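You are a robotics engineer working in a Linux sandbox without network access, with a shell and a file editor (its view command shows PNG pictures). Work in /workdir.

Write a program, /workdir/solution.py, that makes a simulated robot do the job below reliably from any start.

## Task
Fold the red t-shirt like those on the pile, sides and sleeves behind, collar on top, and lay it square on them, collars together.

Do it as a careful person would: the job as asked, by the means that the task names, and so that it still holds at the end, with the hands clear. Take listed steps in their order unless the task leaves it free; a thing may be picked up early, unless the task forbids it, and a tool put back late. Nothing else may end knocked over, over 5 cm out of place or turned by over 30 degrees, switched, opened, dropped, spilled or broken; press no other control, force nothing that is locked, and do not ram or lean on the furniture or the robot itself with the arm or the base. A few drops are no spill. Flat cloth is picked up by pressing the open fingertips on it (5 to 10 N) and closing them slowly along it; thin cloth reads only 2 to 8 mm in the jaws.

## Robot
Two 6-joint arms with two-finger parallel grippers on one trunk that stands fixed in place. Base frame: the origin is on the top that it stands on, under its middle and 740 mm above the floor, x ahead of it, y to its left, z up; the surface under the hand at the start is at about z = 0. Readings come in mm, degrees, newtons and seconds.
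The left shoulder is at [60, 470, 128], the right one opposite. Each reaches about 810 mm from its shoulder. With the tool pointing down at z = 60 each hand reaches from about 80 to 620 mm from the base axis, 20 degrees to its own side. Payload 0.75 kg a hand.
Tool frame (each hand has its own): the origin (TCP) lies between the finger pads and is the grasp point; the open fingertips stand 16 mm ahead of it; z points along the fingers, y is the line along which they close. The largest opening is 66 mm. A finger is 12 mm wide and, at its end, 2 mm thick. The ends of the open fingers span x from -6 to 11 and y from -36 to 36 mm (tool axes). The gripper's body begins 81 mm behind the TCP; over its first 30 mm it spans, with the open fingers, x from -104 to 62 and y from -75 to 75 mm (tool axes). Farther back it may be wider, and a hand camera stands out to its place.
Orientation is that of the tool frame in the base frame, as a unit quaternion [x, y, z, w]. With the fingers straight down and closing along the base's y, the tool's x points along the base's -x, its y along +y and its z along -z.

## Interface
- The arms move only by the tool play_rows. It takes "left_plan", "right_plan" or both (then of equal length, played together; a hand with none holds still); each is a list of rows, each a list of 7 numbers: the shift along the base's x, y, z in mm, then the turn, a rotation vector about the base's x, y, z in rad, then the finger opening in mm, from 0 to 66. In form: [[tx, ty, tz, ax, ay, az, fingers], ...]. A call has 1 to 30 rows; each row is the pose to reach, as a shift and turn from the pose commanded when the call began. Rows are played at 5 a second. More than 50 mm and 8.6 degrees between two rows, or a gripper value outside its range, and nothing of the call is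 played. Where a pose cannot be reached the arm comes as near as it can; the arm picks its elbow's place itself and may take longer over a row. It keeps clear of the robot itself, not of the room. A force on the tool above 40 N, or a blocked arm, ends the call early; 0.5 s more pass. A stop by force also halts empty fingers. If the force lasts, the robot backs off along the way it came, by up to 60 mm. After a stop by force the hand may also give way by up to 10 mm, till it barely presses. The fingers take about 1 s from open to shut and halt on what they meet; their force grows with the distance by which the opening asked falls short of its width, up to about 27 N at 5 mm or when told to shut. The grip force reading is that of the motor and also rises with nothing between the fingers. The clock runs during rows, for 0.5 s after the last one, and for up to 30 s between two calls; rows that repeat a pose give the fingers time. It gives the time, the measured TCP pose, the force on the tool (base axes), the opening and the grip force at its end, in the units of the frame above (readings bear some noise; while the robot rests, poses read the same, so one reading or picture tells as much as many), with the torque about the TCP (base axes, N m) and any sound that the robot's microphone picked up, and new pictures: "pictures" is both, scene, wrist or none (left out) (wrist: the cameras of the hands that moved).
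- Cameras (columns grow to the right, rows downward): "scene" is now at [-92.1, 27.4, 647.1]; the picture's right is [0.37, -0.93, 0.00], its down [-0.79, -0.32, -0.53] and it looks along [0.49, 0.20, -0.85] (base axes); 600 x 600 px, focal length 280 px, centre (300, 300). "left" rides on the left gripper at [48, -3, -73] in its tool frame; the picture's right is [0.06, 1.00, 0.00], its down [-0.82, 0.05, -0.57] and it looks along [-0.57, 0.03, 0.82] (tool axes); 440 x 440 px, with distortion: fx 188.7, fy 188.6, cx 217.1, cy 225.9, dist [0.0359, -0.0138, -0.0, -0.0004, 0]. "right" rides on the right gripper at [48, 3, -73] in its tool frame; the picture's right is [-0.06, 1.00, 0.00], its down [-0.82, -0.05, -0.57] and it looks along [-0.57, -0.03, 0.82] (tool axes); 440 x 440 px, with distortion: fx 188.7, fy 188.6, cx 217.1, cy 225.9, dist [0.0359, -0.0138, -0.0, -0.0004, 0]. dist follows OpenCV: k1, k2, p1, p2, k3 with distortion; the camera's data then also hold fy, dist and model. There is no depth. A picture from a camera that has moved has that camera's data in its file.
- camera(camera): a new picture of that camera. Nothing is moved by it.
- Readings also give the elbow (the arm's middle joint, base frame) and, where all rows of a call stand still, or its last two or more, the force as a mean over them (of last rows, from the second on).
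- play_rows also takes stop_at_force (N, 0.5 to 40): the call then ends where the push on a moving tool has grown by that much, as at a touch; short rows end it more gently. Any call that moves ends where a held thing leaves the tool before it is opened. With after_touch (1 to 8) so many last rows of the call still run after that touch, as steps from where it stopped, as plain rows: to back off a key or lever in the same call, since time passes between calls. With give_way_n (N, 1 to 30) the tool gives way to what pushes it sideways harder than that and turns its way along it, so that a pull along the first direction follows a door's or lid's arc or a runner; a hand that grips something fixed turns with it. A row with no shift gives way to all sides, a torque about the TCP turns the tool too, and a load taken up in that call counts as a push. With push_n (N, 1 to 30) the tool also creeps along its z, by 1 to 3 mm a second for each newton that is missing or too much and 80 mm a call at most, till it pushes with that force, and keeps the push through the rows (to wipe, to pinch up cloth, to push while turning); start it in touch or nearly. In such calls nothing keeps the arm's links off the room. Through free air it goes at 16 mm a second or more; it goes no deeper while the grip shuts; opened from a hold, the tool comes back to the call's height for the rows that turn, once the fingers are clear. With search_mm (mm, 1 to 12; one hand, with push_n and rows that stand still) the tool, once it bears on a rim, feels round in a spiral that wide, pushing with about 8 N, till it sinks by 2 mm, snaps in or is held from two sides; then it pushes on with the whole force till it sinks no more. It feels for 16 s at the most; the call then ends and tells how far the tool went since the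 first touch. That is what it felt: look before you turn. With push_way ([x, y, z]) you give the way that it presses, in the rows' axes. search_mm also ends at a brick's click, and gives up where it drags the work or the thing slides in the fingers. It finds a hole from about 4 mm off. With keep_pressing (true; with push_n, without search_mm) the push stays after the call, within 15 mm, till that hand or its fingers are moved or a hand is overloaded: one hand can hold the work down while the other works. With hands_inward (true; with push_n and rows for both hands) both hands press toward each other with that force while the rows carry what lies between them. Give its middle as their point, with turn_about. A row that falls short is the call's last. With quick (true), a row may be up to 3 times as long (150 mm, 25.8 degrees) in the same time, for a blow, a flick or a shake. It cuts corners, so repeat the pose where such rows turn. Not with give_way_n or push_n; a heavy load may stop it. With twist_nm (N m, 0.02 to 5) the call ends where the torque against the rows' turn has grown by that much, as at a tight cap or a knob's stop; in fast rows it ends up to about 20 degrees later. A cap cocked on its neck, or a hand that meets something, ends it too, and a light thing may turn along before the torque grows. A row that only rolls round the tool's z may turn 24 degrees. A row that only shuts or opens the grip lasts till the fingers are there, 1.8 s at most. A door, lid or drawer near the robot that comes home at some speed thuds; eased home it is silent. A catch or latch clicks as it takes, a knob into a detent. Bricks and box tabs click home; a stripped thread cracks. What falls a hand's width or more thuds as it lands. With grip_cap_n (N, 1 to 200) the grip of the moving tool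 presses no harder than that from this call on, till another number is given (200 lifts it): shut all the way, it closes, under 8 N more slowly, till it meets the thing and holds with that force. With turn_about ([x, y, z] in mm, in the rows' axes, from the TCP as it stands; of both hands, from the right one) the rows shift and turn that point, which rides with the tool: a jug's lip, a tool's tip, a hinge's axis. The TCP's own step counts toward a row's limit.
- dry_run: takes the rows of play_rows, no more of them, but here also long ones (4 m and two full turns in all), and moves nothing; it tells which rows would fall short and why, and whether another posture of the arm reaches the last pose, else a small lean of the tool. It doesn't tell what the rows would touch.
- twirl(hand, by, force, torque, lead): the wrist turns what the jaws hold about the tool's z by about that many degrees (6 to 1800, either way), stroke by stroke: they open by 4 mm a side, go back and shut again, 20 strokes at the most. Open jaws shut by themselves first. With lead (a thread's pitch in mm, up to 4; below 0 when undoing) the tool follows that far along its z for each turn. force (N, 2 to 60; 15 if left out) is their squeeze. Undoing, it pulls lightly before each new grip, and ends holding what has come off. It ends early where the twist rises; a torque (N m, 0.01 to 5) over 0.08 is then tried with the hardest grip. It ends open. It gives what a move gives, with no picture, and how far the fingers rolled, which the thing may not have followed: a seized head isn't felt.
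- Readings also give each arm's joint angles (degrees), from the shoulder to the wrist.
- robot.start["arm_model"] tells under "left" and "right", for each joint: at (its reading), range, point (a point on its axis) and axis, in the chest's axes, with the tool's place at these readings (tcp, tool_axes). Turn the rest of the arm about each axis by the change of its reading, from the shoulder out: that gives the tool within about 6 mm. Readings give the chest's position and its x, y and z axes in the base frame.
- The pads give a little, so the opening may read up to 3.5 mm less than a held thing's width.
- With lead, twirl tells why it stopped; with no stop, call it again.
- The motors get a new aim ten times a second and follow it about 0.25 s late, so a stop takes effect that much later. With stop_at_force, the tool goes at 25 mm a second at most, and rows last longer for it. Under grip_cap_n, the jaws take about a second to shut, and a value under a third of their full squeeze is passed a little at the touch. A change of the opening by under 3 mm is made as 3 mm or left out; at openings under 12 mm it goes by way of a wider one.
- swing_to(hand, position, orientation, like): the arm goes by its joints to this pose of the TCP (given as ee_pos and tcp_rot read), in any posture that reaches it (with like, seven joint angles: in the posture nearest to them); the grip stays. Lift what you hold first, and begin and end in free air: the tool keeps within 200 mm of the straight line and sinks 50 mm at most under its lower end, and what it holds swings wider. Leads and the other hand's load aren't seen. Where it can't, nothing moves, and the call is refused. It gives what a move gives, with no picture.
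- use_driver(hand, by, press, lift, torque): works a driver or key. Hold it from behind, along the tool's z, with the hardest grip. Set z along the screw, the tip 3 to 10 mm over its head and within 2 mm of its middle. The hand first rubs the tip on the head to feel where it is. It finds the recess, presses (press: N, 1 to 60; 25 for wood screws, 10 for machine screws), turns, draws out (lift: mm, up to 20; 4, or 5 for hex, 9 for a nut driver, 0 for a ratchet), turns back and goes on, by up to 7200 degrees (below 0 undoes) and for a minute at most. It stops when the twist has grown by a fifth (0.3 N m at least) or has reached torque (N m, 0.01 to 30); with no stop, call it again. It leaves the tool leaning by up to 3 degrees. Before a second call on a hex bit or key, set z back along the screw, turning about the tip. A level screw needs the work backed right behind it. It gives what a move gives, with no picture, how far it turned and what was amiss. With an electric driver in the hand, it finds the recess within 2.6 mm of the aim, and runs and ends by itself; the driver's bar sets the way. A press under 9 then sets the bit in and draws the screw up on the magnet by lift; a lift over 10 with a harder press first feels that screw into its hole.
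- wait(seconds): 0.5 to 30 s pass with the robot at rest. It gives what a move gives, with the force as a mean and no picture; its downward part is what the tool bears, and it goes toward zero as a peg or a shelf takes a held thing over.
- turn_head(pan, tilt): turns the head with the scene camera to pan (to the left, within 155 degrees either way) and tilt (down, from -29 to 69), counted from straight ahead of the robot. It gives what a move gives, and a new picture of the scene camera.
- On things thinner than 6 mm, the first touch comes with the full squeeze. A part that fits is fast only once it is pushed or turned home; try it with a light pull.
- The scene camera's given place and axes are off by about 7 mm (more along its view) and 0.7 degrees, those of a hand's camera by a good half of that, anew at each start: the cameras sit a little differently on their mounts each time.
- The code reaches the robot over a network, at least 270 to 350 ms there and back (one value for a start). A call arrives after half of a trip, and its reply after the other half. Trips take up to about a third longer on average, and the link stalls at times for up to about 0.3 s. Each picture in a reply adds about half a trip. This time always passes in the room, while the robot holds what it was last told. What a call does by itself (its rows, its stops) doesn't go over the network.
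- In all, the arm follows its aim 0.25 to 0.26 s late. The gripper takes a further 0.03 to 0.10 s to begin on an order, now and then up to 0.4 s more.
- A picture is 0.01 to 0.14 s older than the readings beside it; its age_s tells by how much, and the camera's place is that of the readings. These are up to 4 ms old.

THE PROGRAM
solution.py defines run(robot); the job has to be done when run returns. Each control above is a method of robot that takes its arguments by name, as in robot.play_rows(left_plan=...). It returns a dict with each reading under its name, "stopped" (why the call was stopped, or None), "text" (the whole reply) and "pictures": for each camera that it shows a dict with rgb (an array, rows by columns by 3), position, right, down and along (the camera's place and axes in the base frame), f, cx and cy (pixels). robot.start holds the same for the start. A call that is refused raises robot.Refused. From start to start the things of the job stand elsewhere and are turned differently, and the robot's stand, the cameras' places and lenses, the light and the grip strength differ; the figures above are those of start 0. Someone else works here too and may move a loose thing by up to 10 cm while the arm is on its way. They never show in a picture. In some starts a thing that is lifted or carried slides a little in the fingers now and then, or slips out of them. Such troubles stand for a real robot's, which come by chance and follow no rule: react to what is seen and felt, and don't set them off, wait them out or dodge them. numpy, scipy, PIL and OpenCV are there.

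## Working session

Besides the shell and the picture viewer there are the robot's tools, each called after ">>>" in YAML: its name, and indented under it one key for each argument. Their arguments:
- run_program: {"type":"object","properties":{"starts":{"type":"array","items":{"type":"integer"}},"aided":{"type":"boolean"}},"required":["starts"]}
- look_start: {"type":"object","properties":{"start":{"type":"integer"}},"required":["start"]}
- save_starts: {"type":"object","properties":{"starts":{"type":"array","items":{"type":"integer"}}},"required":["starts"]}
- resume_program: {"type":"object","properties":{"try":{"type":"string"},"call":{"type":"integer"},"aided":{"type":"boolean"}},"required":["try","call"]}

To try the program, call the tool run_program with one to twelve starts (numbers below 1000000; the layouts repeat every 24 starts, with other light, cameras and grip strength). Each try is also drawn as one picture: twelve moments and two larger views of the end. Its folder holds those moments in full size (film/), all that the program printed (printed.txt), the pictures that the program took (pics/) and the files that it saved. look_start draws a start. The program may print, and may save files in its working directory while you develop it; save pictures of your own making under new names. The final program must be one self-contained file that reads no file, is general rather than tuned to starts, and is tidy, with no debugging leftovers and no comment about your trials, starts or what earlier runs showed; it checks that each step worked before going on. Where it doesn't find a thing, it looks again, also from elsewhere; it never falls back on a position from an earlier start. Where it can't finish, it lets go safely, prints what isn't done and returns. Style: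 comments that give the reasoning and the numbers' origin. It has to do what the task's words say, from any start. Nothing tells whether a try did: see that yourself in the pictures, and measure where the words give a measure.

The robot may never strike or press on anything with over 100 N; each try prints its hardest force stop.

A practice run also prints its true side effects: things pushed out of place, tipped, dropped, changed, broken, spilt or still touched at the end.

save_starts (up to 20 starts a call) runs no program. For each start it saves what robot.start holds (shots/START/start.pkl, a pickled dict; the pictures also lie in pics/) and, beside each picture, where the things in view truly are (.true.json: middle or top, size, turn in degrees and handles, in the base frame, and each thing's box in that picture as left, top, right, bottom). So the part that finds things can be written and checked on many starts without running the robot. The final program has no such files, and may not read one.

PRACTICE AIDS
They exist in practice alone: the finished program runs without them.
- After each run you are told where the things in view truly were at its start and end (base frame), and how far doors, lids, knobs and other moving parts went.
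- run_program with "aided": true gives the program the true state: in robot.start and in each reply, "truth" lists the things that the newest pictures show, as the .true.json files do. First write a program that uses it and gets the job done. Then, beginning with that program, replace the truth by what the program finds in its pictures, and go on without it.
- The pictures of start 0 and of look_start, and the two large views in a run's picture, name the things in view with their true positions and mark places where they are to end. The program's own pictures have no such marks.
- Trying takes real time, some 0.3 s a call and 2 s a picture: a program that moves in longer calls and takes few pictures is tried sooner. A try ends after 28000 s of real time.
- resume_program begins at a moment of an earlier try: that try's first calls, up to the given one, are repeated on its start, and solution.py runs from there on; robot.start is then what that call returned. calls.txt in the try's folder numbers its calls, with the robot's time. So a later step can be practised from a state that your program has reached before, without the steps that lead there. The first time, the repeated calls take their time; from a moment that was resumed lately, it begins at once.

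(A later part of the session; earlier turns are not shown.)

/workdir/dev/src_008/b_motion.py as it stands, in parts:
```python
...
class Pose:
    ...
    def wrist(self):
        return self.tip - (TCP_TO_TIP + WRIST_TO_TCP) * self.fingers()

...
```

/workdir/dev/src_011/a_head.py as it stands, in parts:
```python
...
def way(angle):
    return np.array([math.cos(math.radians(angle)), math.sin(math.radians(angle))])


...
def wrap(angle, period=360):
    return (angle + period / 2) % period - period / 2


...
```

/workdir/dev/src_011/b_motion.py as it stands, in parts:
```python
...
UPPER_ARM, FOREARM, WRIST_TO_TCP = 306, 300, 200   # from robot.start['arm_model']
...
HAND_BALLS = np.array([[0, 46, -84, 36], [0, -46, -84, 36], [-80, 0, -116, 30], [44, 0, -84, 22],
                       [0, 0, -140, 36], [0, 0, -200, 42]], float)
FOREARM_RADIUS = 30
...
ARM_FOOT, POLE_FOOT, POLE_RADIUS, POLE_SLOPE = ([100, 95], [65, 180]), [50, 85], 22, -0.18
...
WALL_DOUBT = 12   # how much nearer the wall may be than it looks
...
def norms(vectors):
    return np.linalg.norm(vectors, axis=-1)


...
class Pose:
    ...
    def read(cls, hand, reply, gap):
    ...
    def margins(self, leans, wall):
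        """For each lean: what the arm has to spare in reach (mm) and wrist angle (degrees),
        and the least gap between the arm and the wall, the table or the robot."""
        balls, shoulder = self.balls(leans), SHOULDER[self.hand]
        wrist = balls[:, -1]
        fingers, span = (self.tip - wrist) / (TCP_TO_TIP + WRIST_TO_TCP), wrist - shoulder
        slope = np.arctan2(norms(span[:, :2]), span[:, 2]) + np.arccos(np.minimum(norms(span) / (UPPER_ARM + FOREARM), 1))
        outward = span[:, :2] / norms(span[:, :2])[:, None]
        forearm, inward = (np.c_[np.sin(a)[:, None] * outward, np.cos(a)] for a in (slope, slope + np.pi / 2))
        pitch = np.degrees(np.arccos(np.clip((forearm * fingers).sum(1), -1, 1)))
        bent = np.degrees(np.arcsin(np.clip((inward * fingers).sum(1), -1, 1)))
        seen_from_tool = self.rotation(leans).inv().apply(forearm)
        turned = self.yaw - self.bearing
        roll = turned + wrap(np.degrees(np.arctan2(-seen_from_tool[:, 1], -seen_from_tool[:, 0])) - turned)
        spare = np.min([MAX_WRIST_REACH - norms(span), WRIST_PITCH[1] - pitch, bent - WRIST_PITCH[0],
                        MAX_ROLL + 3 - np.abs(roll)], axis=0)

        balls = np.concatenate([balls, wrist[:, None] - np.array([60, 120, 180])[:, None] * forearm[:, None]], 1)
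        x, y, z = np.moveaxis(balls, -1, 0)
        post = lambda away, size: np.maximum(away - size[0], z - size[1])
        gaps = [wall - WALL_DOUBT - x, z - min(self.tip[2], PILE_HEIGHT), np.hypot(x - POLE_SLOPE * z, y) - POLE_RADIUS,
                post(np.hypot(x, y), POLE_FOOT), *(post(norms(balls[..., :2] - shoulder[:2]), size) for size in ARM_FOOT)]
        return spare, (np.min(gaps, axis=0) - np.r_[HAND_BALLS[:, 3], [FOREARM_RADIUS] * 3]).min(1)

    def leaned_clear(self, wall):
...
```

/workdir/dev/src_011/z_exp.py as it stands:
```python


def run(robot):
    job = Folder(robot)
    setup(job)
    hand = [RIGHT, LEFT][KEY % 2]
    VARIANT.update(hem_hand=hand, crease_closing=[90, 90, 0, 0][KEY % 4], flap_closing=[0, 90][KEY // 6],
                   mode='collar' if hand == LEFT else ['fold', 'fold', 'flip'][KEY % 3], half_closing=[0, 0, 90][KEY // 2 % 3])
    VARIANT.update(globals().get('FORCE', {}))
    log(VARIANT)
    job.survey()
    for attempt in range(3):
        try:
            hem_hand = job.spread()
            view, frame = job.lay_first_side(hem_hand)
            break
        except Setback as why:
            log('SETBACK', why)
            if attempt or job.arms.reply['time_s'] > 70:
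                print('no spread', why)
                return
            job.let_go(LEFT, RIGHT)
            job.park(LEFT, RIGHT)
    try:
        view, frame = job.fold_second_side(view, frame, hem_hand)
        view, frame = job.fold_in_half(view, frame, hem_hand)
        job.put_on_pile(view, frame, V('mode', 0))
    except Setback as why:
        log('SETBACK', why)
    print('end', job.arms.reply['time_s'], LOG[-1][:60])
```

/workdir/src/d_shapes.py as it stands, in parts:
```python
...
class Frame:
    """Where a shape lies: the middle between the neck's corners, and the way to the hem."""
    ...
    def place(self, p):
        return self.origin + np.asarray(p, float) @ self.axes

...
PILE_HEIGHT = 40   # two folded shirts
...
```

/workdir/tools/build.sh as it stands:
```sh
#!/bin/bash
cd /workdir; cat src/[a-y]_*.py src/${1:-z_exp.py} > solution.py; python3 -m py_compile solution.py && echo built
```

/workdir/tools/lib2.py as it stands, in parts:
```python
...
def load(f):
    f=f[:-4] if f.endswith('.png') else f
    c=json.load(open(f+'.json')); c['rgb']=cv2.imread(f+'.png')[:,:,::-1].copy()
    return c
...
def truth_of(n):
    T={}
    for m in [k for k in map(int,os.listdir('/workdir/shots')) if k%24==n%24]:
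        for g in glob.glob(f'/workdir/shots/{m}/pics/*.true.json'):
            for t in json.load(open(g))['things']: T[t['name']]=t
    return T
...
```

```bash
cd /workdir && cat src/g_fold.py src/y_debug.py src/z_exp.py
```

```text
# ---------------------------------------------------------------- folding

FOLDED_LENGTH = 224


class Folder(Spreader):
    def best_place(self, shape, hold, angles, wish):
        """The frame in which a shape keeps clear of pile, pole, wall and the left arm's foot,
        with room for the left hand at its hold; wish gives the further cost of places."""
        from_pile = -depth_inside(paint(self.pile.place(FOLDED)))
        shape = resample(shape, 30)
        holds = square_grid(240, 8) + [200, 260]
        short = lambda need, have: np.maximum(0, need - have.reshape(len(holds), -1).min(1))
        best = []
        for angle in angles:
            turned = Frame([0, 0], angle)
            place = lambda p: holds[:, None] + turned.place(np.reshape(p, (-1, 2)) - hold)
            points = place(shape)
            cost = (4 * short(35, sample(from_pile, points)) + 3 * short(80, norms(points))
                    + 3 * short(130, norms(points - SHOULDER[LEFT][:2])) + 4 * short(200, norms(holds - SHOULDER[LEFT][:2]))
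                    + 2 * short(55, self.table.far - points[..., 0]) + 0.15 * short(110, self.table.far - points[..., 0])
                    + 4 * short(30, points[..., 0] - self.table.near) + wish(place, angle))
            best.append((cost.min(), Frame(holds[np.argmin(cost)] - turned.place(hold), angle)))
        return min(best, key=lambda pair: pair[0])[1]

    def lay_first_side(self):
        """Held by the ends of its crease, the first side hangs folded; drawn down toward the
        robot, the shirt comes to lie on its chest with that side on top."""
        span = HEM_HOLD[0] - SHOULDER_HOLD[0] + V('stretch', 18)
        frame = self.best_place(ONE_SIDE_IN, SHOULDER_HOLD, range(-112, -79, 4), lambda place, angle: (
            0.15 * norms(place([220, 0])[:, 0] - [280, 180]) + 0.3 * abs(angle + 92)))
        middle, heading, normal = frame.place((HEM_HOLD + SHOULDER_HOLD) / 2), frame.angle + 180, frame.axes[1]
        depth = HOLD_OUT + SLEEVE_TIP[1] - 12
        # The sleeve lands 30 mm too far and is drawn flat. At a near wall the line starts along it.
        sleeve = frame.place(SLEEVE_TIP) + 18 * normal
        first = heading if sleeve[0] < self.table.far - 110 else 90
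        sleeve[0] = min(sleeve[0], self.table.far - 50)
        start = sleeve - ((HEM_HOLD[0] + SHOULDER_HOLD[0]) / 2 - SLEEVE_TIP[0]) * way(first)
        self.hang(start - 20 * normal, span, first, depth + 65)
        state(self, 'hung %.0f' % self.span(), LEFT, RIGHT)
        tilt = V('crease_lean', 30)
        self.carry(Leg(self.both(start, first, span, depth + 40), 80), Leg(self.both(start - 15 * normal, first, span, depth + 5), 120),
                   Leg(self.both(middle + 50 * normal, heading, span, 70, tilt), 220, taut=True))
        self.carry(Leg(self.both(middle + 15 * normal, heading, span, 22, tilt), 120), Leg(self.both(middle, heading, span, 12, tilt), 60))
        state(self, 'laid %.0f' % self.span(), LEFT, RIGHT)
        self.let_go(LEFT, RIGHT)
        self.park(LEFT, RIGHT)
        view = self.look()
        found, error = self.fit(view, OPEN_SIDE, frame)
        creases = -extent(view.cloth, found, 1, [70, 150, 230, 310, 390])[:, 0]
        log('one_side', found.origin.round(), round(found.angle), 'from', frame.origin.round(), round(frame.angle), round(error, 1), creases)
        snap('one_side', view, found.place(ONE_SIDE_IN))
        if error > 6:
            raise Setback('the first side did not fold')
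        return view, found, creases

    def fold_second_side(self, view, frame, creases):
        holds = {RIGHT: [421, 139], LEFT: [118, 226]}
        self.pinch(view, {h: Grip(frame.place(p), frame.angle + 90, 90, 50, gap=40) for h, p in holds.items()})
        outward = frame.axes[1]
        wanted = {h: np.clip(2 * CREASE - c, CREASE - 8, CREASE + 10) for h, c in zip(HANDS, (creases[:2].mean(), creases[3:].mean()))}
        legs = []
        for part in (0.15, 0.35, 0.5, 0.65, 0.85, 1):
            goals = {}
            for hand, (down, out) in holds.items():
                gathered = 6 + 14 * abs(way(self.arms.pose(hand).yaw + 90) @ outward)
                arm = out - wanted[hand] - gathered
                turn = math.pi * part
                reach = wanted[hand] + arm * math.cos(turn) + gathered * (1 - part) ** 2 + V('flap_slack', 4) * part
                z = 0.8 * arm * math.sin(turn) + (20 if hand == RIGHT else 30) * min(1, 2 * part)
                goals[hand] = to(self.aim(hand, frame.place([down, reach]), z),
                                 lean=(1 - part) * self.arms.pose(hand).lean + part * V('flap_lean', 35) * outward)
            legs.append(Leg(goals, 160))
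        self.carry(*legs[:-1])
        self.carry(legs[-1])
        state(self, 'flap', LEFT, RIGHT)
        self.let_go(LEFT, RIGHT)
        self.park(LEFT, RIGHT)
        log('sides', extent(self.look(6).cloth, frame, 1, [70, 150, 230, 310, 390]).T.tolist(), 'wanted', [round(w) for w in wanted.values()])
        return self.see_strip(frame, 'strip')

    def see_strip(self, guess, tag):
        view = self.look(8)
        frame, error = self.fit(view, STRIP, guess)
        sides = extent(view.cloth, frame, 1, [70, 150, 230, 310, 390])
        log(tag, frame.origin.round(), round(frame.angle), 'from', guess.origin.round(), round(guess.angle), round(error, 1), np.diff(sides).T[0], np.diff(extent(view.cloth, frame, 0, [-60, 0, 60])).T[0])
        snap(tag, view, frame.place(STRIP), box=(600, -60, 540, -200))
        state(self, tag)
        if error > 8:
            raise Setback('the second side did not fold')
        return view, frame

    def turn_strip(self, frame):
        """Both hands reach both ends of the strip only if it points ahead. Two fingertips press
        on it and slide it round, the hem away from the robot, drawing it a little taut."""
        spots = {LEFT: np.array([V('press_down', 95), 15]), RIGHT: np.array([350, -40])}
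        reach = lambda place, points: norms(place(points) - SHOULDER[RIGHT][:2]).max(1)
        goal = self.best_place(STRIP, [30, 66], range(-24, 1, 4), lambda place, angle: (
            0.5 * np.maximum(600, reach(place, [[30, -66], [421, -66]])) + 0.3 * abs(angle)
            + np.maximum(0, 70 - place([0, 0])[:, 0, 0]) * 0.3))
        frames = [frame]
        for part in (0.33, 0.67):
            middle = (1 - part) * frame.place([220, 0]) + part * goal.place([220, 0])
            frames.append(self.best_place(STRIP, spots[LEFT], [frame.angle + part * (goal.angle - frame.angle)],
                                          lambda place, angle: 0.5 * norms(place([220, 0])[:, 0] - middle)))
        frames.append(goal)
        gap = V('press_gap', 0)
        yaws = {LEFT: frame.angle + 90 * (gap > 0) - 0, RIGHT: frame.angle + 90}
        goals = lambda k, z: {h: to(self.aim(h, frames[k].place(spots[h] - [SIDE[h] * 2.5 * k, 0]), z[h]),
                                    yaws[h] + frames[k].angle - frame.angle, gap=gap) for h in HANDS}
        self.travel({h: self.arms.goal_pose(self.arms.pose(h), g) for h, g in goals(0, {LEFT: 50, RIGHT: 40}).items()})
        press = dict(push_n=V('press_n', 5), push_way=[0, 0, -1])
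        for hand in HANDS:
            self.arms.move(Leg({hand: goals(0, {LEFT: 28, RIGHT: 20})[hand]}, 50), Leg(rows=7), **press)
        state(self, 'pressed', LEFT, RIGHT)
        z = {h: self.place_of(h)[2] for h in HANDS}
        self.arms.move(*(Leg(goals(k, z), 110, taut=True) for k in (1, 2, 3)), **press, pictures='scene')
        state(self, 'slid', LEFT, RIGHT)
        snap_raw('slid', self.picture())
        self.arms.move(Leg({h: to(by=[0, 0, 60]) for h in HANDS}, 150))
        self.park(LEFT, RIGHT)
        return self.see_strip(goal, 'turned')

    def pinch_far_end(self, view, frame, length, inset, gap, thick, heading):
        """Pinches the end opposite the collar near both its corners; gives the holds."""
        sides = extent(view.cloth, frame, 1, [length - 45])[0]
        holds = {}
        for hand, side in zip(HANDS, sides[::-1]):
            across = side - SIDE[hand] * V('corner_in', 24)
            holds[hand] = np.array([extent(view.cloth, frame, 0, [across])[0, 1] - inset, across])
        self.pinch(view, {h: Grip(frame.place(p), frame.angle, frame.angle + 90, 12, gap=gap, thick=thick, width=55, heading=heading)
                          for h, p in holds.items()})
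        return holds

    def fold_in_half(self, view, frame):
        """Lays the hem on the shoulders."""
        heading = frame.angle + 90
        holds = self.pinch_far_end(view, frame, LENGTH, V('hem_inset', 12), 40, 12, heading)
        (down, across), span = (holds[LEFT] + holds[RIGHT]) / 2, self.span() + 8
        last = V('hem_last', 50)
        tilt = V('half_lean', 40)
        leg = lambda part, z, t, speed=180: Leg(self.both(frame.place([down + part * (last - down), across]), heading, span, z, t * tilt, 16), speed)
        self.carry(leg(0.04, 50, 0, 120), leg(0.2, 125, 0.1), leg(0.45, 165, 0.4), leg(0.7, 145, 0.7), leg(0.88, 90, 0.9), pictures='scene')
        snap_raw('half', self.picture())
        self.carry(leg(0.97, 52, 1, 120), leg(1, 34, 1, 60))
        state(self, 'halved', LEFT, RIGHT)
        self.let_go(LEFT, RIGHT)
        self.park(LEFT, RIGHT)
        view = self.look(15)
        found, error = self.fit(view, FOLDED, frame)
        log('package', found.origin.round(), round(found.angle), 'from', frame.origin.round(), round(error, 1),
            np.diff(extent(view.cloth, found, 1, [40, 110, 180])).T[0], extent(view.cloth, frame, 0, [-60, 0, 60]).T.tolist())
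        snap('package', view, found.place(FOLDED), box=(400, -60, 400, -60))
        state(self, 'package')
        return view, found

    def put_on_pile(self, view, frame):
        """Lifted by its fold and laid down toward the robot, the shirt turns over."""
        pile, error = find_pile(self.picture(), self.table)
        if pile and error < 3:
            self.pile = pile
        final = wrap(self.pile.angle + 180) + 90
        holds = self.pinch_far_end(view, frame, FOLDED_LENGTH, V('fold_inset', 12), V('fold_gap', 56), 30, final)
        (down, across), span = (holds[LEFT] + holds[RIGHT]) / 2, self.span() + 8
        hang = down - 10
        line = frame.angle + 90
        over = lambda down, z, tilt=0: self.both(self.pile.place([down, across]), final, span, PILE_HEIGHT + z, tilt, 20)
        here = lambda down, z: self.both(frame.place([down, across]), line, span, z, 0, 16)
        self.carry(Leg(here(down - 15, 70), 120), Leg(here(down - 90, hang + 20), 160), Leg(here(down - 90, hang + 95), 160),
                   Leg(over(-20, hang + 55), 150, taut=True, ease=True), pictures='scene')
        state(self, 'lifted', LEFT, RIGHT)
        snap_raw('lifted', self.picture())
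        self.carry(Leg(over(V('touch', 8) - 4, hang + 25), 50), Leg(rows=2), pictures='both')
        state(self, 'over', LEFT, RIGHT)
        snap_raw('over', self.picture())
        end = hang + V('touch', 8)
        tilt = V('final_lean', 35)
        self.carry(Leg(over(V('touch', 8), hang), 70), Leg(over(0.3 * end, 0.85 * hang, 0.3 * tilt), 110), Leg(over(0.62 * end, 0.58 * hang, 0.7 * tilt), 130),
                   Leg(over(0.85 * end, 0.36 * hang, tilt), 130))
        self.carry(Leg(over(0.96 * end, 40, tilt), 100), Leg(over(end, 20, tilt), 60))
        state(self, 'placed', LEFT, RIGHT)
        self.let_go(LEFT, RIGHT)
        self.park(LEFT, RIGHT)
        view = self.look(PILE_HEIGHT + 15)
        log('final', extent(view.cloth, self.pile, 1, [40, 110, 180]).T.tolist(), extent(view.cloth, self.pile, 0, [-55, 0, 55]).T.tolist())
        c = self.pile.place([108, 0])
        snap('final', view, self.pile.place(FOLDED), box=(c[0] + 180, c[0] - 180, c[1] + 180, c[1] - 180))
        snap_raw('final', self.picture())
        state(self, 'end')


import time
LOG, T0, JOB, KEY, VARIANT, SNAPS = [], time.time(), None, 0, {}, [0]
def log(*a):
    line = ' '.join(str(x) for x in a)
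    if JOB: line = '%5.1f #%d ' % (JOB.arms.reply['time_s'], JOB.calls) + line
    LOG.append(line)
    if JOB:
        with open('log.txt', 'a') as f: f.write(line + '\n')
def V(name, default):
    return VARIANT.get(name, default)
def state(job, tag, *hands):
    r = job.arms.reply
    t = [t for t in r.get('truth') or [] if t['name'].startswith('red')]
    log(tag, 'real %.0f' % (time.time() - T0), *['%s %s F%s w%s/%s' % (h[0], job.place_of(h).round(), np.round(r[h + '_force']), r[h + '_grip_width'], r[h + '_finger_force']) for h in hands],
        *([np.array(t[0]['own_corners']).astype(int).tolist(), t[0]['neck'], t[0]['top_z']] if t and tag.split()[0] not in ('pinched',) else []))
def _save(tag, im):
    SNAPS[0] += 1
    if JOB: cv2.imwrite('snap_%03d_%s.jpg' % (SNAPS[0], tag), np.ascontiguousarray(im[:, :, ::-1]), [cv2.IMWRITE_JPEG_QUALITY, 92])
def _draw(view, poly=None, dots=()):
    im = np.clip(view.rgb ** 0.8 * 200, 0, 255).astype(np.uint8); im[~view.seen] = 0
    if poly is not None:
        for p in resample(poly, 10): cv2.circle(im, tuple(int(v) for v in to_cell(p).round()), 0, (0, 255, 0), 1)
    for p in dots: cv2.circle(im, tuple(int(v) for v in to_cell(p).round()), 2, (0, 255, 255), -1)
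    return im
def _crop(im, x1, x0, y1, y0):
    a, b = to_cell([x1, y1]).astype(int), to_cell([x0, y0]).astype(int)
    return im[max(a[1], 0):b[1], max(a[0], 0):b[0]]
def snap(tag, view, poly=None, dots=(), box=(620, 20, 540, -200)):
    _save(tag, _crop(_draw(view, poly, dots), *box))
def snap_raw(tag, camera):
    _save('raw' + tag, camera['rgb'][90:480, 110:520])
def snap_pinch(view, close, grip, pose, shift):
    ends = lambda c: [c + s * grip.gap / 2 * way(pose.yaw + 90) for s in (-1, 1)]
    cut = lambda im, c: cv2.getRectSubPix(im, (110, 110), tuple(float(v) for v in to_cell(c)))
    c = grip.spot + (0 if shift is None else shift)
    _save('pinch' + pose.hand[0], np.vstack([cut(_draw(view, dots=ends(grip.spot)), grip.spot), cut(_draw(close, dots=ends(c)), c)]))
class Counted:
    def __init__(s, robot, job): s.robot, s.job, s.start, s.Refused = robot, job, robot.start, robot.Refused
    def __getattr__(s, name):
        def call(**kw):
            r = getattr(s.robot, name)(**kw); s.job.calls += 1
            with open('texts.txt', 'a') as f: f.write('--- %d %s\n%s\n' % (s.job.calls, name, '\n'.join(l for l in r['text'].split('\n') if not l.startswith(('left_', 'right_', 'chest', 'head', 'time_s')))[:600]))
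            return r
        return call
def setup(job):
    global JOB, KEY
    JOB = job; job.calls = 0
    job.robot = job.arms.robot = Counted(job.robot, job)
    t = [t for t in job.robot.start.get('truth') or [] if t['name'].startswith('red')]
    if t:
        n = min(range(24), key=lambda n: dist(HEAPS[n], t[0]['centre']))
        KEY = ORDER.index(n) if n in ORDER else n
        log('layout', n, 'key', KEY)
ORDER = [0, 1, 3, 4, 6, 7, 8, 9, 10, 13, 16, 17]
HEAPS = [[222, 184], [90, 149], [51, 211], [169, 197], [93, 211], [141, 243], [129, 221], [105, 160], [74, 167], [22, 209], [144, 50], [174, 90], [120, 107], [56, 166], [110, 143], [112, 170], [15, 179], [243, 183], [92, 149], [81, 205], [12, 156], [101, 155], [152, 136], [85, 159]]


def run(robot):
    job = Folder(robot)
    setup(job)
    VARIANT.update(trail_heading=[15, -10, 35][KEY % 3], press_gap=[0, 36][KEY % 2], fold_gap=[56, 56, 44, 44][KEY % 4])
    VARIANT.update(globals().get('FORCE', {}))
    log(VARIANT)
    job.survey()
    for attempt in range(3):
        try:
            job.spread()
            view, frame, creases = job.lay_first_side()
            break
        except Setback as why:
            log('SETBACK', why)
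            if attempt or job.arms.reply['time_s'] > 80:
                print('no spread', why)
                return
            job.let_go(LEFT, RIGHT)
            job.park(LEFT, RIGHT)
    try:
        view, frame = job.fold_second_side(view, frame, creases)
        view, frame = job.turn_strip(frame)
        view, frame = job.fold_in_half(view, frame)
        job.put_on_pile(view, frame)
    except Setback as why:
        log('SETBACK', why)
    print('end', job.arms.reply['time_s'], LOG[-1][:60])
```

```bash
cd /workdir && tools/build.sh && for a in "520 0 -216 -18" "620 26 -241 3" "570 107 -203 -28" "670 182 -163 -2"; do echo "== $a"; timeout 250 python3 tools/mock.py $a 2>&1 | grep -E '!!|no poses|SETBACK|Error|^end' | head -8; done
```

```text
built
== 520 0 -216 -18
end 140.69999999999996 140.7 #54 end real 4
 98.8 #37    !! hands (13, 2, {'left': [434.0, 69.0, 32.0]})
108.7 #41    !! left joints [ -91.  -29.  152.   36.   33. -172.] (-1, 0, {'left': [121.0, 218.0, 91.0], 'right': [76.0, 77.0, 105.0]})
108.7 #41    !! left joints [ -91.  -28.  154.   35.   31. -173.] (-1, 1, {'left': [112.0, 223.0, 78.0], 'right': [66.0, 82.0, 93.0]})
108.7 #41    !! left joints [ -92.  -27.  155.   33.   28. -173.] (-1, 2, {'left': [102.0, 227.0, 66.0], 'right': [56.0, 87.0, 80.0]})
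108.7 #41    !! hands (15, 4, {'left': [92.0, 230.0, 48.0], 'right': [38.0, 96.0, 50.0]})
110.6 #42    !! hands (15, 0, {'left': [92.0, 230.0, 48.0], 'right': [38.0, 96.0, 50.0]})
== 620 26 -241 3
107.0 #40    !! hands (1, 13, {'left': [156.0, 54.0, 102.0], 'right': [157.0, -97.0, 102.0]})
110.7 #41    !! hands (14, 0, {'left': [146.0, 55.0, 90.0], 'right': [145.0, -97.0, 89.0]})
125.3 #48    !! hands (-1, 1, {'left': [256.0, 53.0, 85.0], 'right': [258.0, -96.0, 85.0]})
AssertionError: ('left', 4, array([ -21.46873313, -165.98748815,  138.61829751]), array([ -11.08523146, -167.05100288,  143.01124674]))
== 570 107 -203 -28
end 140.09999999999997 140.1 #54 end real 4
== 670 182 -163 -2
end 143.5 143.5 #54 end real 4
108.6 #40    !! hands (-1, 13, {'left': [188.0, 146.0, 102.0], 'right': [158.0, -3.0, 102.0]})
112.3 #41    !! hands (2, 0, {'left': [177.0, 148.0, 89.0], 'right': [148.0, -1.0, 91.0]})
```

```bash
cd /workdir && cat tools/mock.py; timeout 250 python3 tools/mock.py 620 26 -241 3 2>&1 | tail -32 | cut -c1-220
```

```text
import sys,os,json,pickle,numpy as np,cv2,math,time
from scipy.spatial.transform import Rotation as Rot
os.makedirs('/tmp/mock',exist_ok=True); os.chdir('/tmp/mock')
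if os.path.exists('log.txt'): os.remove('log.txt')
S={}; exec(compile(open('/workdir/solution.py').read(),'/workdir/solution.py','exec'),S)
B={}; exec(open('/workdir/dev/base1.py').read(),B)
FAR=float(sys.argv[1]) if len(sys.argv)>1 else 620
PILE=[float(x) for x in sys.argv[2:5]] or [150,-180,10]
G=S['GRID']; paint=S['paint']; Frame=S['Frame']
scene=json.load(open('/workdir/runs/007_start9/pics/001_scene.json'))
def load(f):
    c=json.load(open(f+'.json')); c['rgb']=cv2.imread(f+'.png')[:,:,::-1].copy(); return c
T9=S['Table'](S['View'](load('/workdir/runs/007_start9/pics/001_scene')))
def mask(n,dx=0,dy=0):
    m=S['View'](load(f'/workdir/runs/007_start9/pics/{n}_scene'),3,T9).cloth
    return np.roll(m,(-dx//2,-dy//2),(0,1))
class Mock:
    class Refused(Exception): pass
    def __init__(s):
        st=pickle.load(open('/workdir/shots/9/start.pkl','rb')); s.wcam={h:st['pictures'][h] for h in('left','right')}
        s.p={h:np.array(st[h+'_ee_pos']) for h in s.wcam}; s.R={h:Rot.from_quat(st[h+'_tcp_rot']) for h in s.wcam}
        s.rel={h:{k:s.R[h].inv().apply(np.array(s.wcam[h][k])-(s.p[h] if k=='position' else 0)) for k in('position','right','down','along')} for h in s.wcam}
        s.g={h:66 for h in s.wcam}; s.t=0; s.cloth=mask('001'); s.sun=None; s.start=s.reply(['scene'])
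    def render(s,cam):
        tex=np.full(G.shape[:2]+(3,),200,np.uint8); tex[G[...,0]>FAR]=(150,140,120); tex[G[...,0]<FAR-750]=(160,100,100)
        tex[s.cloth]=(150,55,55)
        if s.sun is not None: tex[np.linalg.norm(G-s.sun,axis=-1)<35]=(210,180,80)
        n=600 if 'dist' not in cam or cam['dist'] is None else 440
        u,v=np.meshgrid(np.arange(n),np.arange(n)); x=(u-cam['cx'])/cam['f']; y=(v-cam['cy'])/cam['f']
        d=np.array(cam['along'])+x[...,None]*np.array(cam['right'])+y[...,None]*np.array(cam['down']); p=np.array(cam['position'])
        def lay(tex,z,border):
            P=p+d*((z-p[2])/np.minimum(d[...,2],-1e-3))[...,None]; c=np.clip(S['to_cell'](P),-99,9999).astype(np.float32)
            return cv2.remap(tex,c[...,0],c[...,1],cv2.INTER_LINEAR,borderValue=border)
        im=lay(tex,3,(150,140,120))
        f=Frame(np.array(PILE[:2])+108*S['way'](PILE[2]),PILE[2]+180)
        if p[2]>45: im[lay(paint(f.place(S['FOLDED'])).astype(np.uint8),40,0)>0]=(60,100,180)
        if p[2]>65 and getattr(s,'top',None) is not None: im[lay(s.top.astype(np.uint8),58,0)>0]=(150,55,55)
        return dict(cam,rgb=im)
    def reply(s,pics=()):
        r=dict(time_s=s.t,stopped=None,text='',pictures={})
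        for h in s.p:
            r.update({h+'_ee_pos':s.p[h].tolist(),h+'_tcp_rot':s.R[h].as_quat().tolist(),h+'_grip_width':s.g[h] or 2.0,h+'_force':[0,0,0],h+'_finger_force':0})
        for n in pics:
            cam=scene if n=='scene' else dict(s.wcam[n],**{k:s.R[n].apply(v)+(s.p[n] if k=='position' else 0) for k,v in s.rel[n].items()})
            r['pictures'][n]=s.render(cam)
        return r
    def turn_head(s,pan,tilt): s.t+=1.5; return s.reply(['scene'])
    def camera(s,camera): return s.reply([camera])
    def wait(s,seconds): s.t+=seconds; return s.reply()
    def play_rows(s,left_plan=None,right_plan=None,pictures=None,quick=False,**kw):
        plans={h:p for h,p in(('left',left_plan),('right',right_plan)) if p}
        if 'stop_at_force' in kw: plans={h:p[:2] for h,p in plans.items()}
        p0=dict(s.p);R0=dict(s.R); n=len(next(iter(plans.values()))); assert 1<=n<=30
        k=3 if quick else 1; worst={}
        def note(key,val):
            if key not in worst or val<worst[key][0]: worst[key]=(val,i,{h:s.p[h].round().tolist() for h in plans})
        for i in range(n):
            for h,pl in plans.items():
                p=p0[h]+pl[i][:3]; R=Rot.from_rotvec(pl[i][3:6])*R0[h]
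                assert np.linalg.norm(p-s.p[h])<=50*k and np.degrees((R*s.R[h].inv()).magnitude())<=8.6*k,(h,i,p,s.p[h])
                s.p[h],s.R[h],s.g[h]=p,R,pl[i][6]; assert 0<=pl[i][6]<=66
                q=B['ik'](h,p,R)
                if q is None: note(h+' UNREACHABLE',-1)
                else:
                    if q[4]<12: note(h+' wrist near straight',q[4])
                    if q[4]>122 or abs(q[5])>172 or abs(q[3])>80 or not -100<q[1]<68 or q[2]>172: note(h+' joints %s'%q.round(),-1)
            r=s.reply(); P={h:S['Pose'].read(h,r,0) for h in s.p}
            for h in plans:
                room=P[h].margins(P[h].lean[None],FAR)[1][0]
                if room<10: note(h+' room',round(room))
            if P['left'].gap_to(P['right'])<15: note('hands',round(P['left'].gap_to(P['right'])))
        for key,v in list(worst.items())[:4]: S['log']('   !!',key,v)
        if n>=29: S['log']('   .. rows',n)
        s.t+=n/5+0.9
        return s.reply({None:[],'scene':['scene'],'wrist':list(plans),'both':['scene',*plans]}[pictures])
m=Mock(); st=S['state']; N=[0]
way=S['way']; az=S['azimuth']
if os.environ.get('FORCE'): S['FORCE']=eval(os.environ['FORCE'])
def state(job,tag,*hands):
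    st(job,tag,*hands); L,R=job.place_of('left')[:2],job.place_of('right')[:2]; tag=tag.split()[0]; mid=(L+R)/2; h=az(L-R)
    if tag=='trailed': m.cloth=mask('006',-40,20)
    if tag=='away':
        m.sun=None; m.cloth=paint(Frame(mid+[170,0],180).place(S['SHIRT']))&(G[...,0]<mid[0]-10)
    if tag=='toward':
        f=Frame([0,0],-136); hold=f.place([423,96]); f=Frame(R-hold-[40,0],f.angle)
        m.cloth=paint(f.place(S['SHIRT']))&(G[...,0]>mid[0]-10); m.sun=f.place(S['PRINT'])
    if tag=='laid':
        f=Frame(mid,h+180); m.f=Frame(f.place([-232,96]),f.angle); m.sun=None
        m.cloth=paint(m.f.place(S['ONE_SIDE_IN']))
    if tag=='flap': m.cloth=paint(m.f.place(S['STRIP']))
    if tag=='slid':
        f=Frame(L,h+180-az([255,-55])); m.f=Frame(f.place([-88,-15]),f.angle); m.cloth=paint(m.f.place(S['STRIP']))
    if tag=='halved': m.cloth=paint(m.f.place(S['FOLDED']))
    if tag=='placed':
        m.cloth=np.zeros_like(m.cloth); m.top=paint(Frame(mid+205*way(h-90),h+90).place(S['FOLDED']))
    if 'scene' in job.arms.reply['pictures']: job.arms.reply=m.reply(['scene'])
S['state']=state
t0=time.time()
try: S['run'](m)
finally: print(open('log.txt').read()); print('cpu',time.time()-t0)
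125.3 #48 pinched real 4 r [271. -84.  26.] F[0 0 0] w2.0/0
125.3 #48    !! hands (-1, 1, {'left': [256.0, 53.0, 85.0], 'right': [258.0, -96.0, 85.0]})
129.8 #49 lifted real 4 l [ 151. -168.  286.] F[0 0 0] w2.0/0 r [ 157. -301.  285.] F[0 0 0] w2.0/0
131.9 #50 over real 4 l [ 127. -169.  255.] F[0 0 0] w2.0/0 r [ 133. -302.  255.] F[0 0 0] w2.0/0
131.9 #50    .. rows 30
138.8 #51    .. rows 30

cpu 4.796976327896118
Traceback (most recent call last):
  File "/workdir/tools/mock.py", line 99, in <module>
    try: S['run'](m)
         ~~~~~~~~^^^
  File "/workdir/solution.py", line 1181, in run
    job.put_on_pile(view, frame)
    ~~~~~~~~~~~~~~~^^^^^^^^^^^^^
  File "/workdir/solution.py", line 1087, in put_on_pile
    self.carry(Leg(over(V('touch', 8), hang), 70), Leg(over(0.3 * end, 0.85 * hang, 0.3 * tilt), 110), Leg(over(0.62 * end, 0.58 * hang, 0.7 * tilt), 130),
    ~~~~~~~~~~^^^^^^^^^^^^^^^^^^^^^^^^^^^^^^^^^^^^^^^^^^^^^^^^^^^^^^^^^^^^^^^^^^^^^^^^^^^^^^^^^^^^^^^^^^^^^^^^^^^^^^^^^^^^^^^^^^^^^^^^^^^^^^^^^^^^^^^^^^^^^
  File "/workdir/solution.py", line 735, in carry
    if not self.arms.move(*legs, pictures=pictures):
           ~~~~~~~~~~~~~~^^^^^^^^^^^^^^^^^^^^^^^^^^
  File "/workdir/solution.py", line 256, in move
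    self.reply = self.robot.play_rows(**call, **options)
                 ~~~~~~~~~~~~~~~~~~~~^^^^^^^^^^^^^^^^^^^
  File "/workdir/solution.py", line 1141, in call
    r = getattr(s.robot, name)(**kw); s.job.calls += 1
  File "/workdir/tools/mock.py", line 60, in play_rows
    assert np.linalg.norm(p-s.p[h])<=50*k and np.degrees((R*s.R[h].inv()).magnitude())<=8.6*k,(h,i,p,s.p[h])
           ^^^^^^^^^^^^^^^^^^^^^^^^^^^^^^^^^^^^^^^^^^^^^^^^^^^^^^^^^^^^^^^^^^^^^^^^^^^^^^^^^^
AssertionError: ('left', 4, array([ -21.46873313, -165.98748815,  138.61829751]), array([ -11.08523146, -167.05100288,  143.01124674]))
```

```bash
cd /workdir && cat tools/lib2.py | head -60; python3 - <<'E'
import json,glob
for n in range(24):
    f=sorted(glob.glob(f'/workdir/shots/{n}/pics/*scene.true.json'))[0]
    t=json.load(open(f))
    if n==0: print(json.dumps(t)[:1800])
E
```

```text
import json,glob,sys,os,pickle
def log(*a): print(*a)
for _f in sorted(glob.glob('/workdir/src/[a-y]_*.py')): exec(compile(open(_f).read(),_f,'exec'))
def load(f):
    f=f[:-4] if f.endswith('.png') else f
    c=json.load(open(f+'.json')); c['rgb']=cv2.imread(f+'.png')[:,:,::-1].copy()
    return c
def show(v,crop=(700,-200,620,-380),edge=True):
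    im=np.clip(v.rgb*200,0,255).astype(np.uint8); im[~v.seen]=0
    im[~v.known]=(im[~v.known]*0.6+np.array([0,50,0])).astype(np.uint8)
    if edge and v.cloth is not None:
        cs=cv2.findContours(v.cloth.astype(np.uint8),cv2.RETR_LIST,cv2.CHAIN_APPROX_NONE)[0]; cv2.drawContours(im,cs,-1,(0,255,255),1)
    return im
def crop(im,x1=700,x0=-200,y1=620,y0=-380):
    a=to_cell([x1,y1]).astype(int); b=to_cell([x0,y0]).astype(int); return im[max(a[1],0):b[1],max(a[0],0):b[0]].copy()
def dot(im,p,col=(255,255,0),r=3): cv2.circle(im,tuple(to_cell(p).round().astype(int)),r,col,-1)
def line(im,P,col=(0,255,0),closed=False): cv2.polylines(im,[np.round(16*to_cell(np.array(P,float))).astype(np.int32)],closed,col,1,cv2.LINE_AA,4)
def tile(ims,cols,out,scale=1):
    ims=list(ims)
    H=max(i.shape[0] for i in ims);W=max(i.shape[1] for i in ims)
    ims=[cv2.copyMakeBorder(i,0,H-i.shape[0]+2,0,W-i.shape[1]+2,cv2.BORDER_CONSTANT) for i in ims]
    while len(ims)%cols: ims.append(np.zeros_like(ims[0]))
    m=np.vstack([np.hstack(ims[i:i+cols]) for i in range(0,len(ims),cols)])
    if scale!=1: m=cv2.resize(m,None,fx=scale,fy=scale,interpolation=cv2.INTER_AREA if scale<1 else cv2.INTER_CUBIC)
    cv2.imwrite(out,m[:,:,::-1])
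def label(im,t,s=0.55):
    im=np.ascontiguousarray(im); cv2.putText(im,str(t),(4,16),0,s,(0,0,0),3); cv2.putText(im,str(t),(4,16),0,s,(255,255,0),1); return im
def truth_of(n):
    T={}
    for m in [k for k in map(int,os.listdir('/workdir/shots')) if k%24==n%24]:
        for g in glob.glob(f'/workdir/shots/{m}/pics/*.true.json'):
            for t in json.load(open(g))['things']: T[t['name']]=t
    return T
def runs(k): return sorted(glob.glob(f'/workdir/runs/{k:03d}_*'),key=lambda d:int(d.split('start')[1]))
def num(d): return int(d.split('start')[1])
{"time_s": 0.0, "things": [{"name": "red t-shirt", "centre": [222.0, 184.0, 32.0], "corners": [[332.0, 203.0, 7.0], [217.0, 302.0, 15.0], [131.0, 198.0, 31.0], [249.0, 78.0, 4.0]], "top_z": 103.0, "own_corners": [[177.0, 192.0, 2.0], [220.0, 171.0, 1.0], [262.0, 101.0, 1.0], [225.0, 293.0, 4.0]], "lies_open": 0.21, "neck": [276.0, 205.0, 2.0], "box": [249, 280, 335, 347]}, {"name": "softener bottle", "centre": [600.0, -510.0, 125.0], "size": [80.0, 76.0, 250.0], "yaw": -98.0, "tilt": 0, "foot_top_z": [0.0, 250.0], "box": [561, 248, 600, 297]}, {"name": "laundry soap", "centre": [610.0, -400.0, 18.0], "size": [84.0, 56.0, 36.0], "yaw": -78.0, "tilt": 0, "foot_top_z": [0.0, 36.0], "box": [516, 256, 559, 281]}, {"name": "folded blue t-shirt", "centre": [255.0, -141.0, 31.0], "size": [189.0, 229.0, 21.0], "yaw": -99.0, "tilt": 0, "foot_top_z": [21.0, 42.0], "box": [376, 301, 473, 403]}, {"name": "folded green t-shirt", "centre": [252.0, -154.0, 10.0], "size": [189.0, 229.0, 21.0], "yaw": -101.0, "tilt": 0, "foot_top_z": [-2.0, 22.0], "box": [374, 341, 472, 409]}]}
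```

```bash
cd /workdir && python3 - <<'E'
exec(open('tools/lib2.py').read())
walls={13:520,20:520,2:570,4:570,9:570,12:570,16:570,0:670,3:670,11:670,17:670,21:670}
for n in range(24):
    T=truth_of(n)
    fs=sorted([t for k,t in T.items() if k.startswith('folded')],key=lambda t:-t['centre'][2])
    t=fs[0]; a=wrap(t['yaw']+90,180)
    f=Frame(np.array(t['centre'][:2])+108*way(a),a+180)
    print(n,walls.get(n,620),t['name'][7:11],t['centre'][:2],round(a),'collar',f.origin.round(),'fold L',f.place([210,-66]).round(),'fold R',f.place([210,66]).round(), [ (k[:6],v['centre'][:2]) for k,v in T.items() if not k.startswith(('folded','red'))])
E
```

```text
0 670 blue [255.0, -141.0] -9 collar [ 362. -158.] fold L [165. -60.] fold R [ 144. -190.] [('soften', [600.0, -510.0]), ('laundr', [610.0, -400.0]), ('plasti', [540.0, 650.0])]
1 620 blue [118.0, -197.0] 11 collar [ 224. -176.] fold L [   5. -152.] fold R [  30. -281.] [('soften', [550.0, -560.0]), ('laundr', [560.0, -450.0]), ('plasti', [490.0, 600.0])]
2 570 blue [176.0, -184.0] 26 collar [ 273. -137.] fold L [  55. -169.] fold R [ 113. -288.] [('soften', [500.0, -510.0]), ('laundr', [510.0, -400.0]), ('plasti', [440.0, 650.0])]
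3 670 blue [182.0, -163.0] -2 collar [ 290. -167.] fold L [ 82. -93.] fold R [  78. -225.] [('soften', [600.0, -510.0]), ('laundr', [610.0, -400.0]), ('plasti', [540.0, 650.0])]
4 570 blue [79.0, -213.0] -7 collar [ 186. -226.] fold L [ -14. -135.] fold R [ -30. -266.] [('soften', [500.0, -510.0]), ('laundr', [510.0, -400.0])]Traceback (most recent call last):
  File "<stdin>", line 6, in <module>
IndexError: list index out of range
```

```bash
cd /workdir && python3 - <<'E'
exec(open('tools/lib2.py').read())
walls={13:520,20:520,2:570,4:570,9:570,12:570,16:570,0:670,3:670,11:670,17:670,21:670}
for n in range(24):
    T=truth_of(n)
    fs=sorted([t for k,t in T.items() if k.startswith('folded')],key=lambda t:-t['centre'][2])
    if not fs: print(n,list(T)); continue
    t=fs[0]; a=wrap(t['yaw']+90,180)
    f=Frame(np.array(t['centre'][:2])+108*way(a),a+180)
    print(n,walls.get(n,620),t['name'][7:11],t['centre'],round(a),'collar',f.origin.round(),'fold L',f.place([210,-66]).round(),'fold R',f.place([210,66]).round())
E
```

```text
0 670 blue [255.0, -141.0, 31.0] -9 collar [ 362. -158.] fold L [165. -60.] fold R [ 144. -190.]
1 620 blue [118.0, -197.0, 31.0] 11 collar [ 224. -176.] fold L [   5. -152.] fold R [  30. -281.]
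2 570 blue [176.0, -184.0, 31.0] 26 collar [ 273. -137.] fold L [  55. -169.] fold R [ 113. -288.]
3 670 blue [182.0, -163.0, 31.0] -2 collar [ 290. -167.] fold L [ 82. -93.] fold R [  78. -225.]
4 570 blue [79.0, -213.0, 31.0] -7 collar [ 186. -226.] fold L [ -14. -135.] fold R [ -30. -266.]
5 ['red t-shirt', 'softener bottle', 'laundry soap']
6 620 blue [215.0, -131.0, 31.0] 14 collar [ 320. -105.] fold L [100. -92.] fold R [ 132. -220.]
7 ['red t-shirt', 'softener bottle', 'laundry soap', 'plastic bowl']
8 620 blue [134.0, -191.0, 31.0] 19 collar [ 236. -156.] fold L [  16. -162.] fold R [  59. -287.]
9 ['red t-shirt', 'softener bottle', 'laundry soap', 'plastic bowl']
10 620 blue [70.0, -214.0, 31.0] 2 collar [ 178. -210.] fold L [ -34. -152.] fold R [ -30. -284.]
11 670 blue [78.0, -225.0, 31.0] 3 collar [ 186. -219.] fold L [ -27. -164.] fold R [ -20. -296.]
12 ['red t-shirt', 'softener bottle', 'laundry soap', 'plastic bowl']
13 ['red t-shirt', 'softener bottle', 'laundry soap', 'plastic bowl']
14 620 blue [185.0, -183.0, 31.0] 23 collar [ 284. -141.] fold L [  65. -162.] fold R [ 117. -284.]
15 620 blue [213.0, -150.0, 31.0] 9 collar [ 320. -133.] fold L [ 102. -101.] fold R [ 123. -231.]
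16 570 blue [107.0, -203.0, 31.0] -28 collar [ 202. -254.] fold L [ 48. -97.] fold R [ -14. -213.]
17 670 blue [243.0, -93.0, 31.0] -23 collar [ 342. -135.] fold L [175.   8.] fold R [ 123. -114.]
18 620 blue [138.0, -198.0, 31.0] 22 collar [ 238. -158.] fold L [  19. -175.] fold R [  68. -297.]
19 ['red t-shirt', 'softener bottle', 'laundry soap', 'plastic bowl']
20 ['red t-shirt', 'softener bottle', 'laundry soap', 'plastic bowl']
21 670 blue [208.0, -114.0, 31.0] 2 collar [ 316. -110.] fold L [104. -52.] fold R [ 108. -184.]
22 ['red t-shirt', 'softener bottle', 'laundry soap', 'plastic bowl']
23 620 blue [104.0, -200.0, 31.0] 21 collar [ 205. -161.] fold L [ -15. -175.] fold R [  32. -298.]
```

```bash
cd /workdir && python3 - <<'E'
import re
p='src/b_motion.py'; s=open(p).read()
s=s.replace("""        balls = np.concatenate([balls, wrist[:, None] - np.array([60, 120, 180])[:, None] * forearm[:, None]], 1)
""","""        marks = np.arange(45, FOREARM, 45)
        balls = np.concatenate([balls, wrist[:, None] - marks[:, None] * forearm[:, None]], 1)
""")
s=s.replace("""        gaps = [wall - WALL_DOUBT - x, z - min(self.tip[2], PILE_HEIGHT), np.hypot(x - POLE_SLOPE * z, y) - POLE_RADIUS,
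                post(np.hypot(x, y), POLE_FOOT), *(post(norms(balls[..., :2] - shoulder[:2]), size) for size in ARM_FOOT)]
        return spare, (np.min(gaps, axis=0) - np.r_[HAND_BALLS[:, 3], [FOREARM_RADIUS] * 3]).min(1)
""","""        before_pole = x - POLE_SLOPE * z   # an arm must not look for a way round behind it
        gaps = [wall - WALL_DOUBT - x, z - min(self.tip[2], PILE_HEIGHT),
                np.hypot(np.maximum(before_pole, 0), y) + np.minimum(before_pole, 0) * (np.abs(y) < 45) - POLE_RADIUS,
                post(np.hypot(x, y), POLE_FOOT), *(post(norms(balls[..., :2] - shoulder[:2]), size) for size in ARM_FOOT)]
        return spare, (np.min(gaps, axis=0) - np.r_[HAND_BALLS[:, 3], [FOREARM_RADIUS] * len(marks)]).min(1)
""")
open(p,'w').write(s)
E
tools/build.sh && for a in "520 0 -216 -18" "620 26 -241 3" "620 70 -214 2" "620 104 -200 21"; do echo "== $a"; timeout 250 python3 tools/mock.py $a 2>&1 | grep -E '!!|no poses|SETBACK|Error|^end|rows|lifted|over|placed' | cut -c1-170 | head -18; done
```

```text
built
== 520 0 -216 -18
end 140.69999999999996 140.7 #54 end real 4
  8.8 #4    .. rows 30
 98.8 #37    !! hands (13, 2, {'left': [434.0, 69.0, 32.0]})
108.7 #41    !! left joints [ -91.  -29.  152.   36.   33. -172.] (-1, 0, {'left': [121.0, 218.0, 91.0], 'right': [75.0, 77.0, 105.0]})
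108.7 #41    !! left joints [ -91.  -28.  154.   35.   31. -173.] (-1, 1, {'left': [112.0, 223.0, 78.0], 'right': [66.0, 82.0, 93.0]})
108.7 #41    !! left joints [ -92.  -27.  155.   33.   28. -173.] (-1, 2, {'left': [102.0, 227.0, 66.0], 'right': [57.0, 86.0, 80.0]})
108.7 #41    !! hands (15, 4, {'left': [92.0, 230.0, 48.0], 'right': [38.0, 96.0, 50.0]})
110.6 #42    !! hands (15, 0, {'left': [92.0, 230.0, 48.0], 'right': [38.0, 96.0, 50.0]})
128.6 #49 lifted real 4 l [ 142. -193.  285.] F[0 0 0] w2.0/0 r [ 101. -318.  285.] F[0 0 0] w2.0/0
130.7 #50 over real 4 l [ 119. -185.  255.] F[0 0 0] w2.0/0 r [  78. -310.  255.] F[0 0 0] w2.0/0
135.7 #52 placed real 4 l [ -65. -125.   60.] F[0 0 0] w2.0/0 r [-106. -250.   60.] F[0 0 0] w2.0/0
== 620 26 -241 3
end 142.09999999999997 142.1 #54 end real 4
  8.8 #4    .. rows 30
107.0 #40    !! hands (1, 13, {'left': [156.0, 54.0, 102.0], 'right': [157.0, -97.0, 102.0]})
110.7 #41    !! hands (14, 0, {'left': [146.0, 55.0, 90.0], 'right': [145.0, -97.0, 89.0]})
125.3 #48    !! hands (-1, 1, {'left': [256.0, 53.0, 85.0], 'right': [258.0, -96.0, 85.0]})
129.8 #49 lifted real 4 l [ 151. -168.  286.] F[0 0 0] w2.0/0 r [ 157. -301.  285.] F[0 0 0] w2.0/0
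131.9 #50 over real 4 l [ 127. -169.  255.] F[0 0 0] w2.0/0 r [ 133. -302.  255.] F[0 0 0] w2.0/0
136.9 #52 placed real 4 l [ -67. -178.   60.] F[0 0 0] w2.0/0 r [ -61. -311.   60.] F[0 0 0] w2.0/0
== 620 70 -214 2
end 141.29999999999998 141.3 #54 end real 4
  8.8 #4    .. rows 30
106.4 #40    !! hands (-4, 13, {'left': [156.0, 85.0, 102.0], 'right': [156.0, -65.0, 102.0]})
110.1 #41    !! hands (2, 0, {'left': [144.0, 85.0, 89.0], 'right': [145.0, -66.0, 89.0]})
124.7 #48    !! hands (1, 1, {'left': [257.0, 87.0, 85.0], 'right': [257.0, -63.0, 85.0]})
129.2 #49 lifted real 4 l [ 195. -143.  286.] F[0 0 0] w2.0/0 r [ 200. -278.  285.] F[0 0 0] w2.0/0
131.3 #50 over real 4 l [ 171. -144.  255.] F[0 0 0] w2.0/0 r [ 176. -279.  256.] F[0 0 0] w2.0/0
136.3 #52 placed real 4 l [ -23. -152.   60.] F[0 0 0] w2.0/0 r [ -18. -286.   60.] F[0 0 0] w2.0/0
== 620 104 -200 21
end 143.1 143.1 #54 end real 4
  8.8 #4    .. rows 30
126.1 #48    !! hands (2, 2, {'left': [264.0, 157.0, 85.0], 'right': [232.0, 9.0, 85.0]})
131.0 #49 lifted real 4 l [198. -90. 285.] F[0 0 0] w2.0/0 r [ 248. -217.  285.] F[0 0 0] w2.0/0
133.1 #50 over real 4 l [176. -99. 255.] F[0 0 0] w2.0/0 r [ 225. -225.  255.] F[0 0 0] w2.0/0
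138.1 #52 placed real 4 l [  -5. -170.   60.] F[0 0 0] w2.0/0 r [  45. -296.   60.] F[0 0 0] w2.0/0
```

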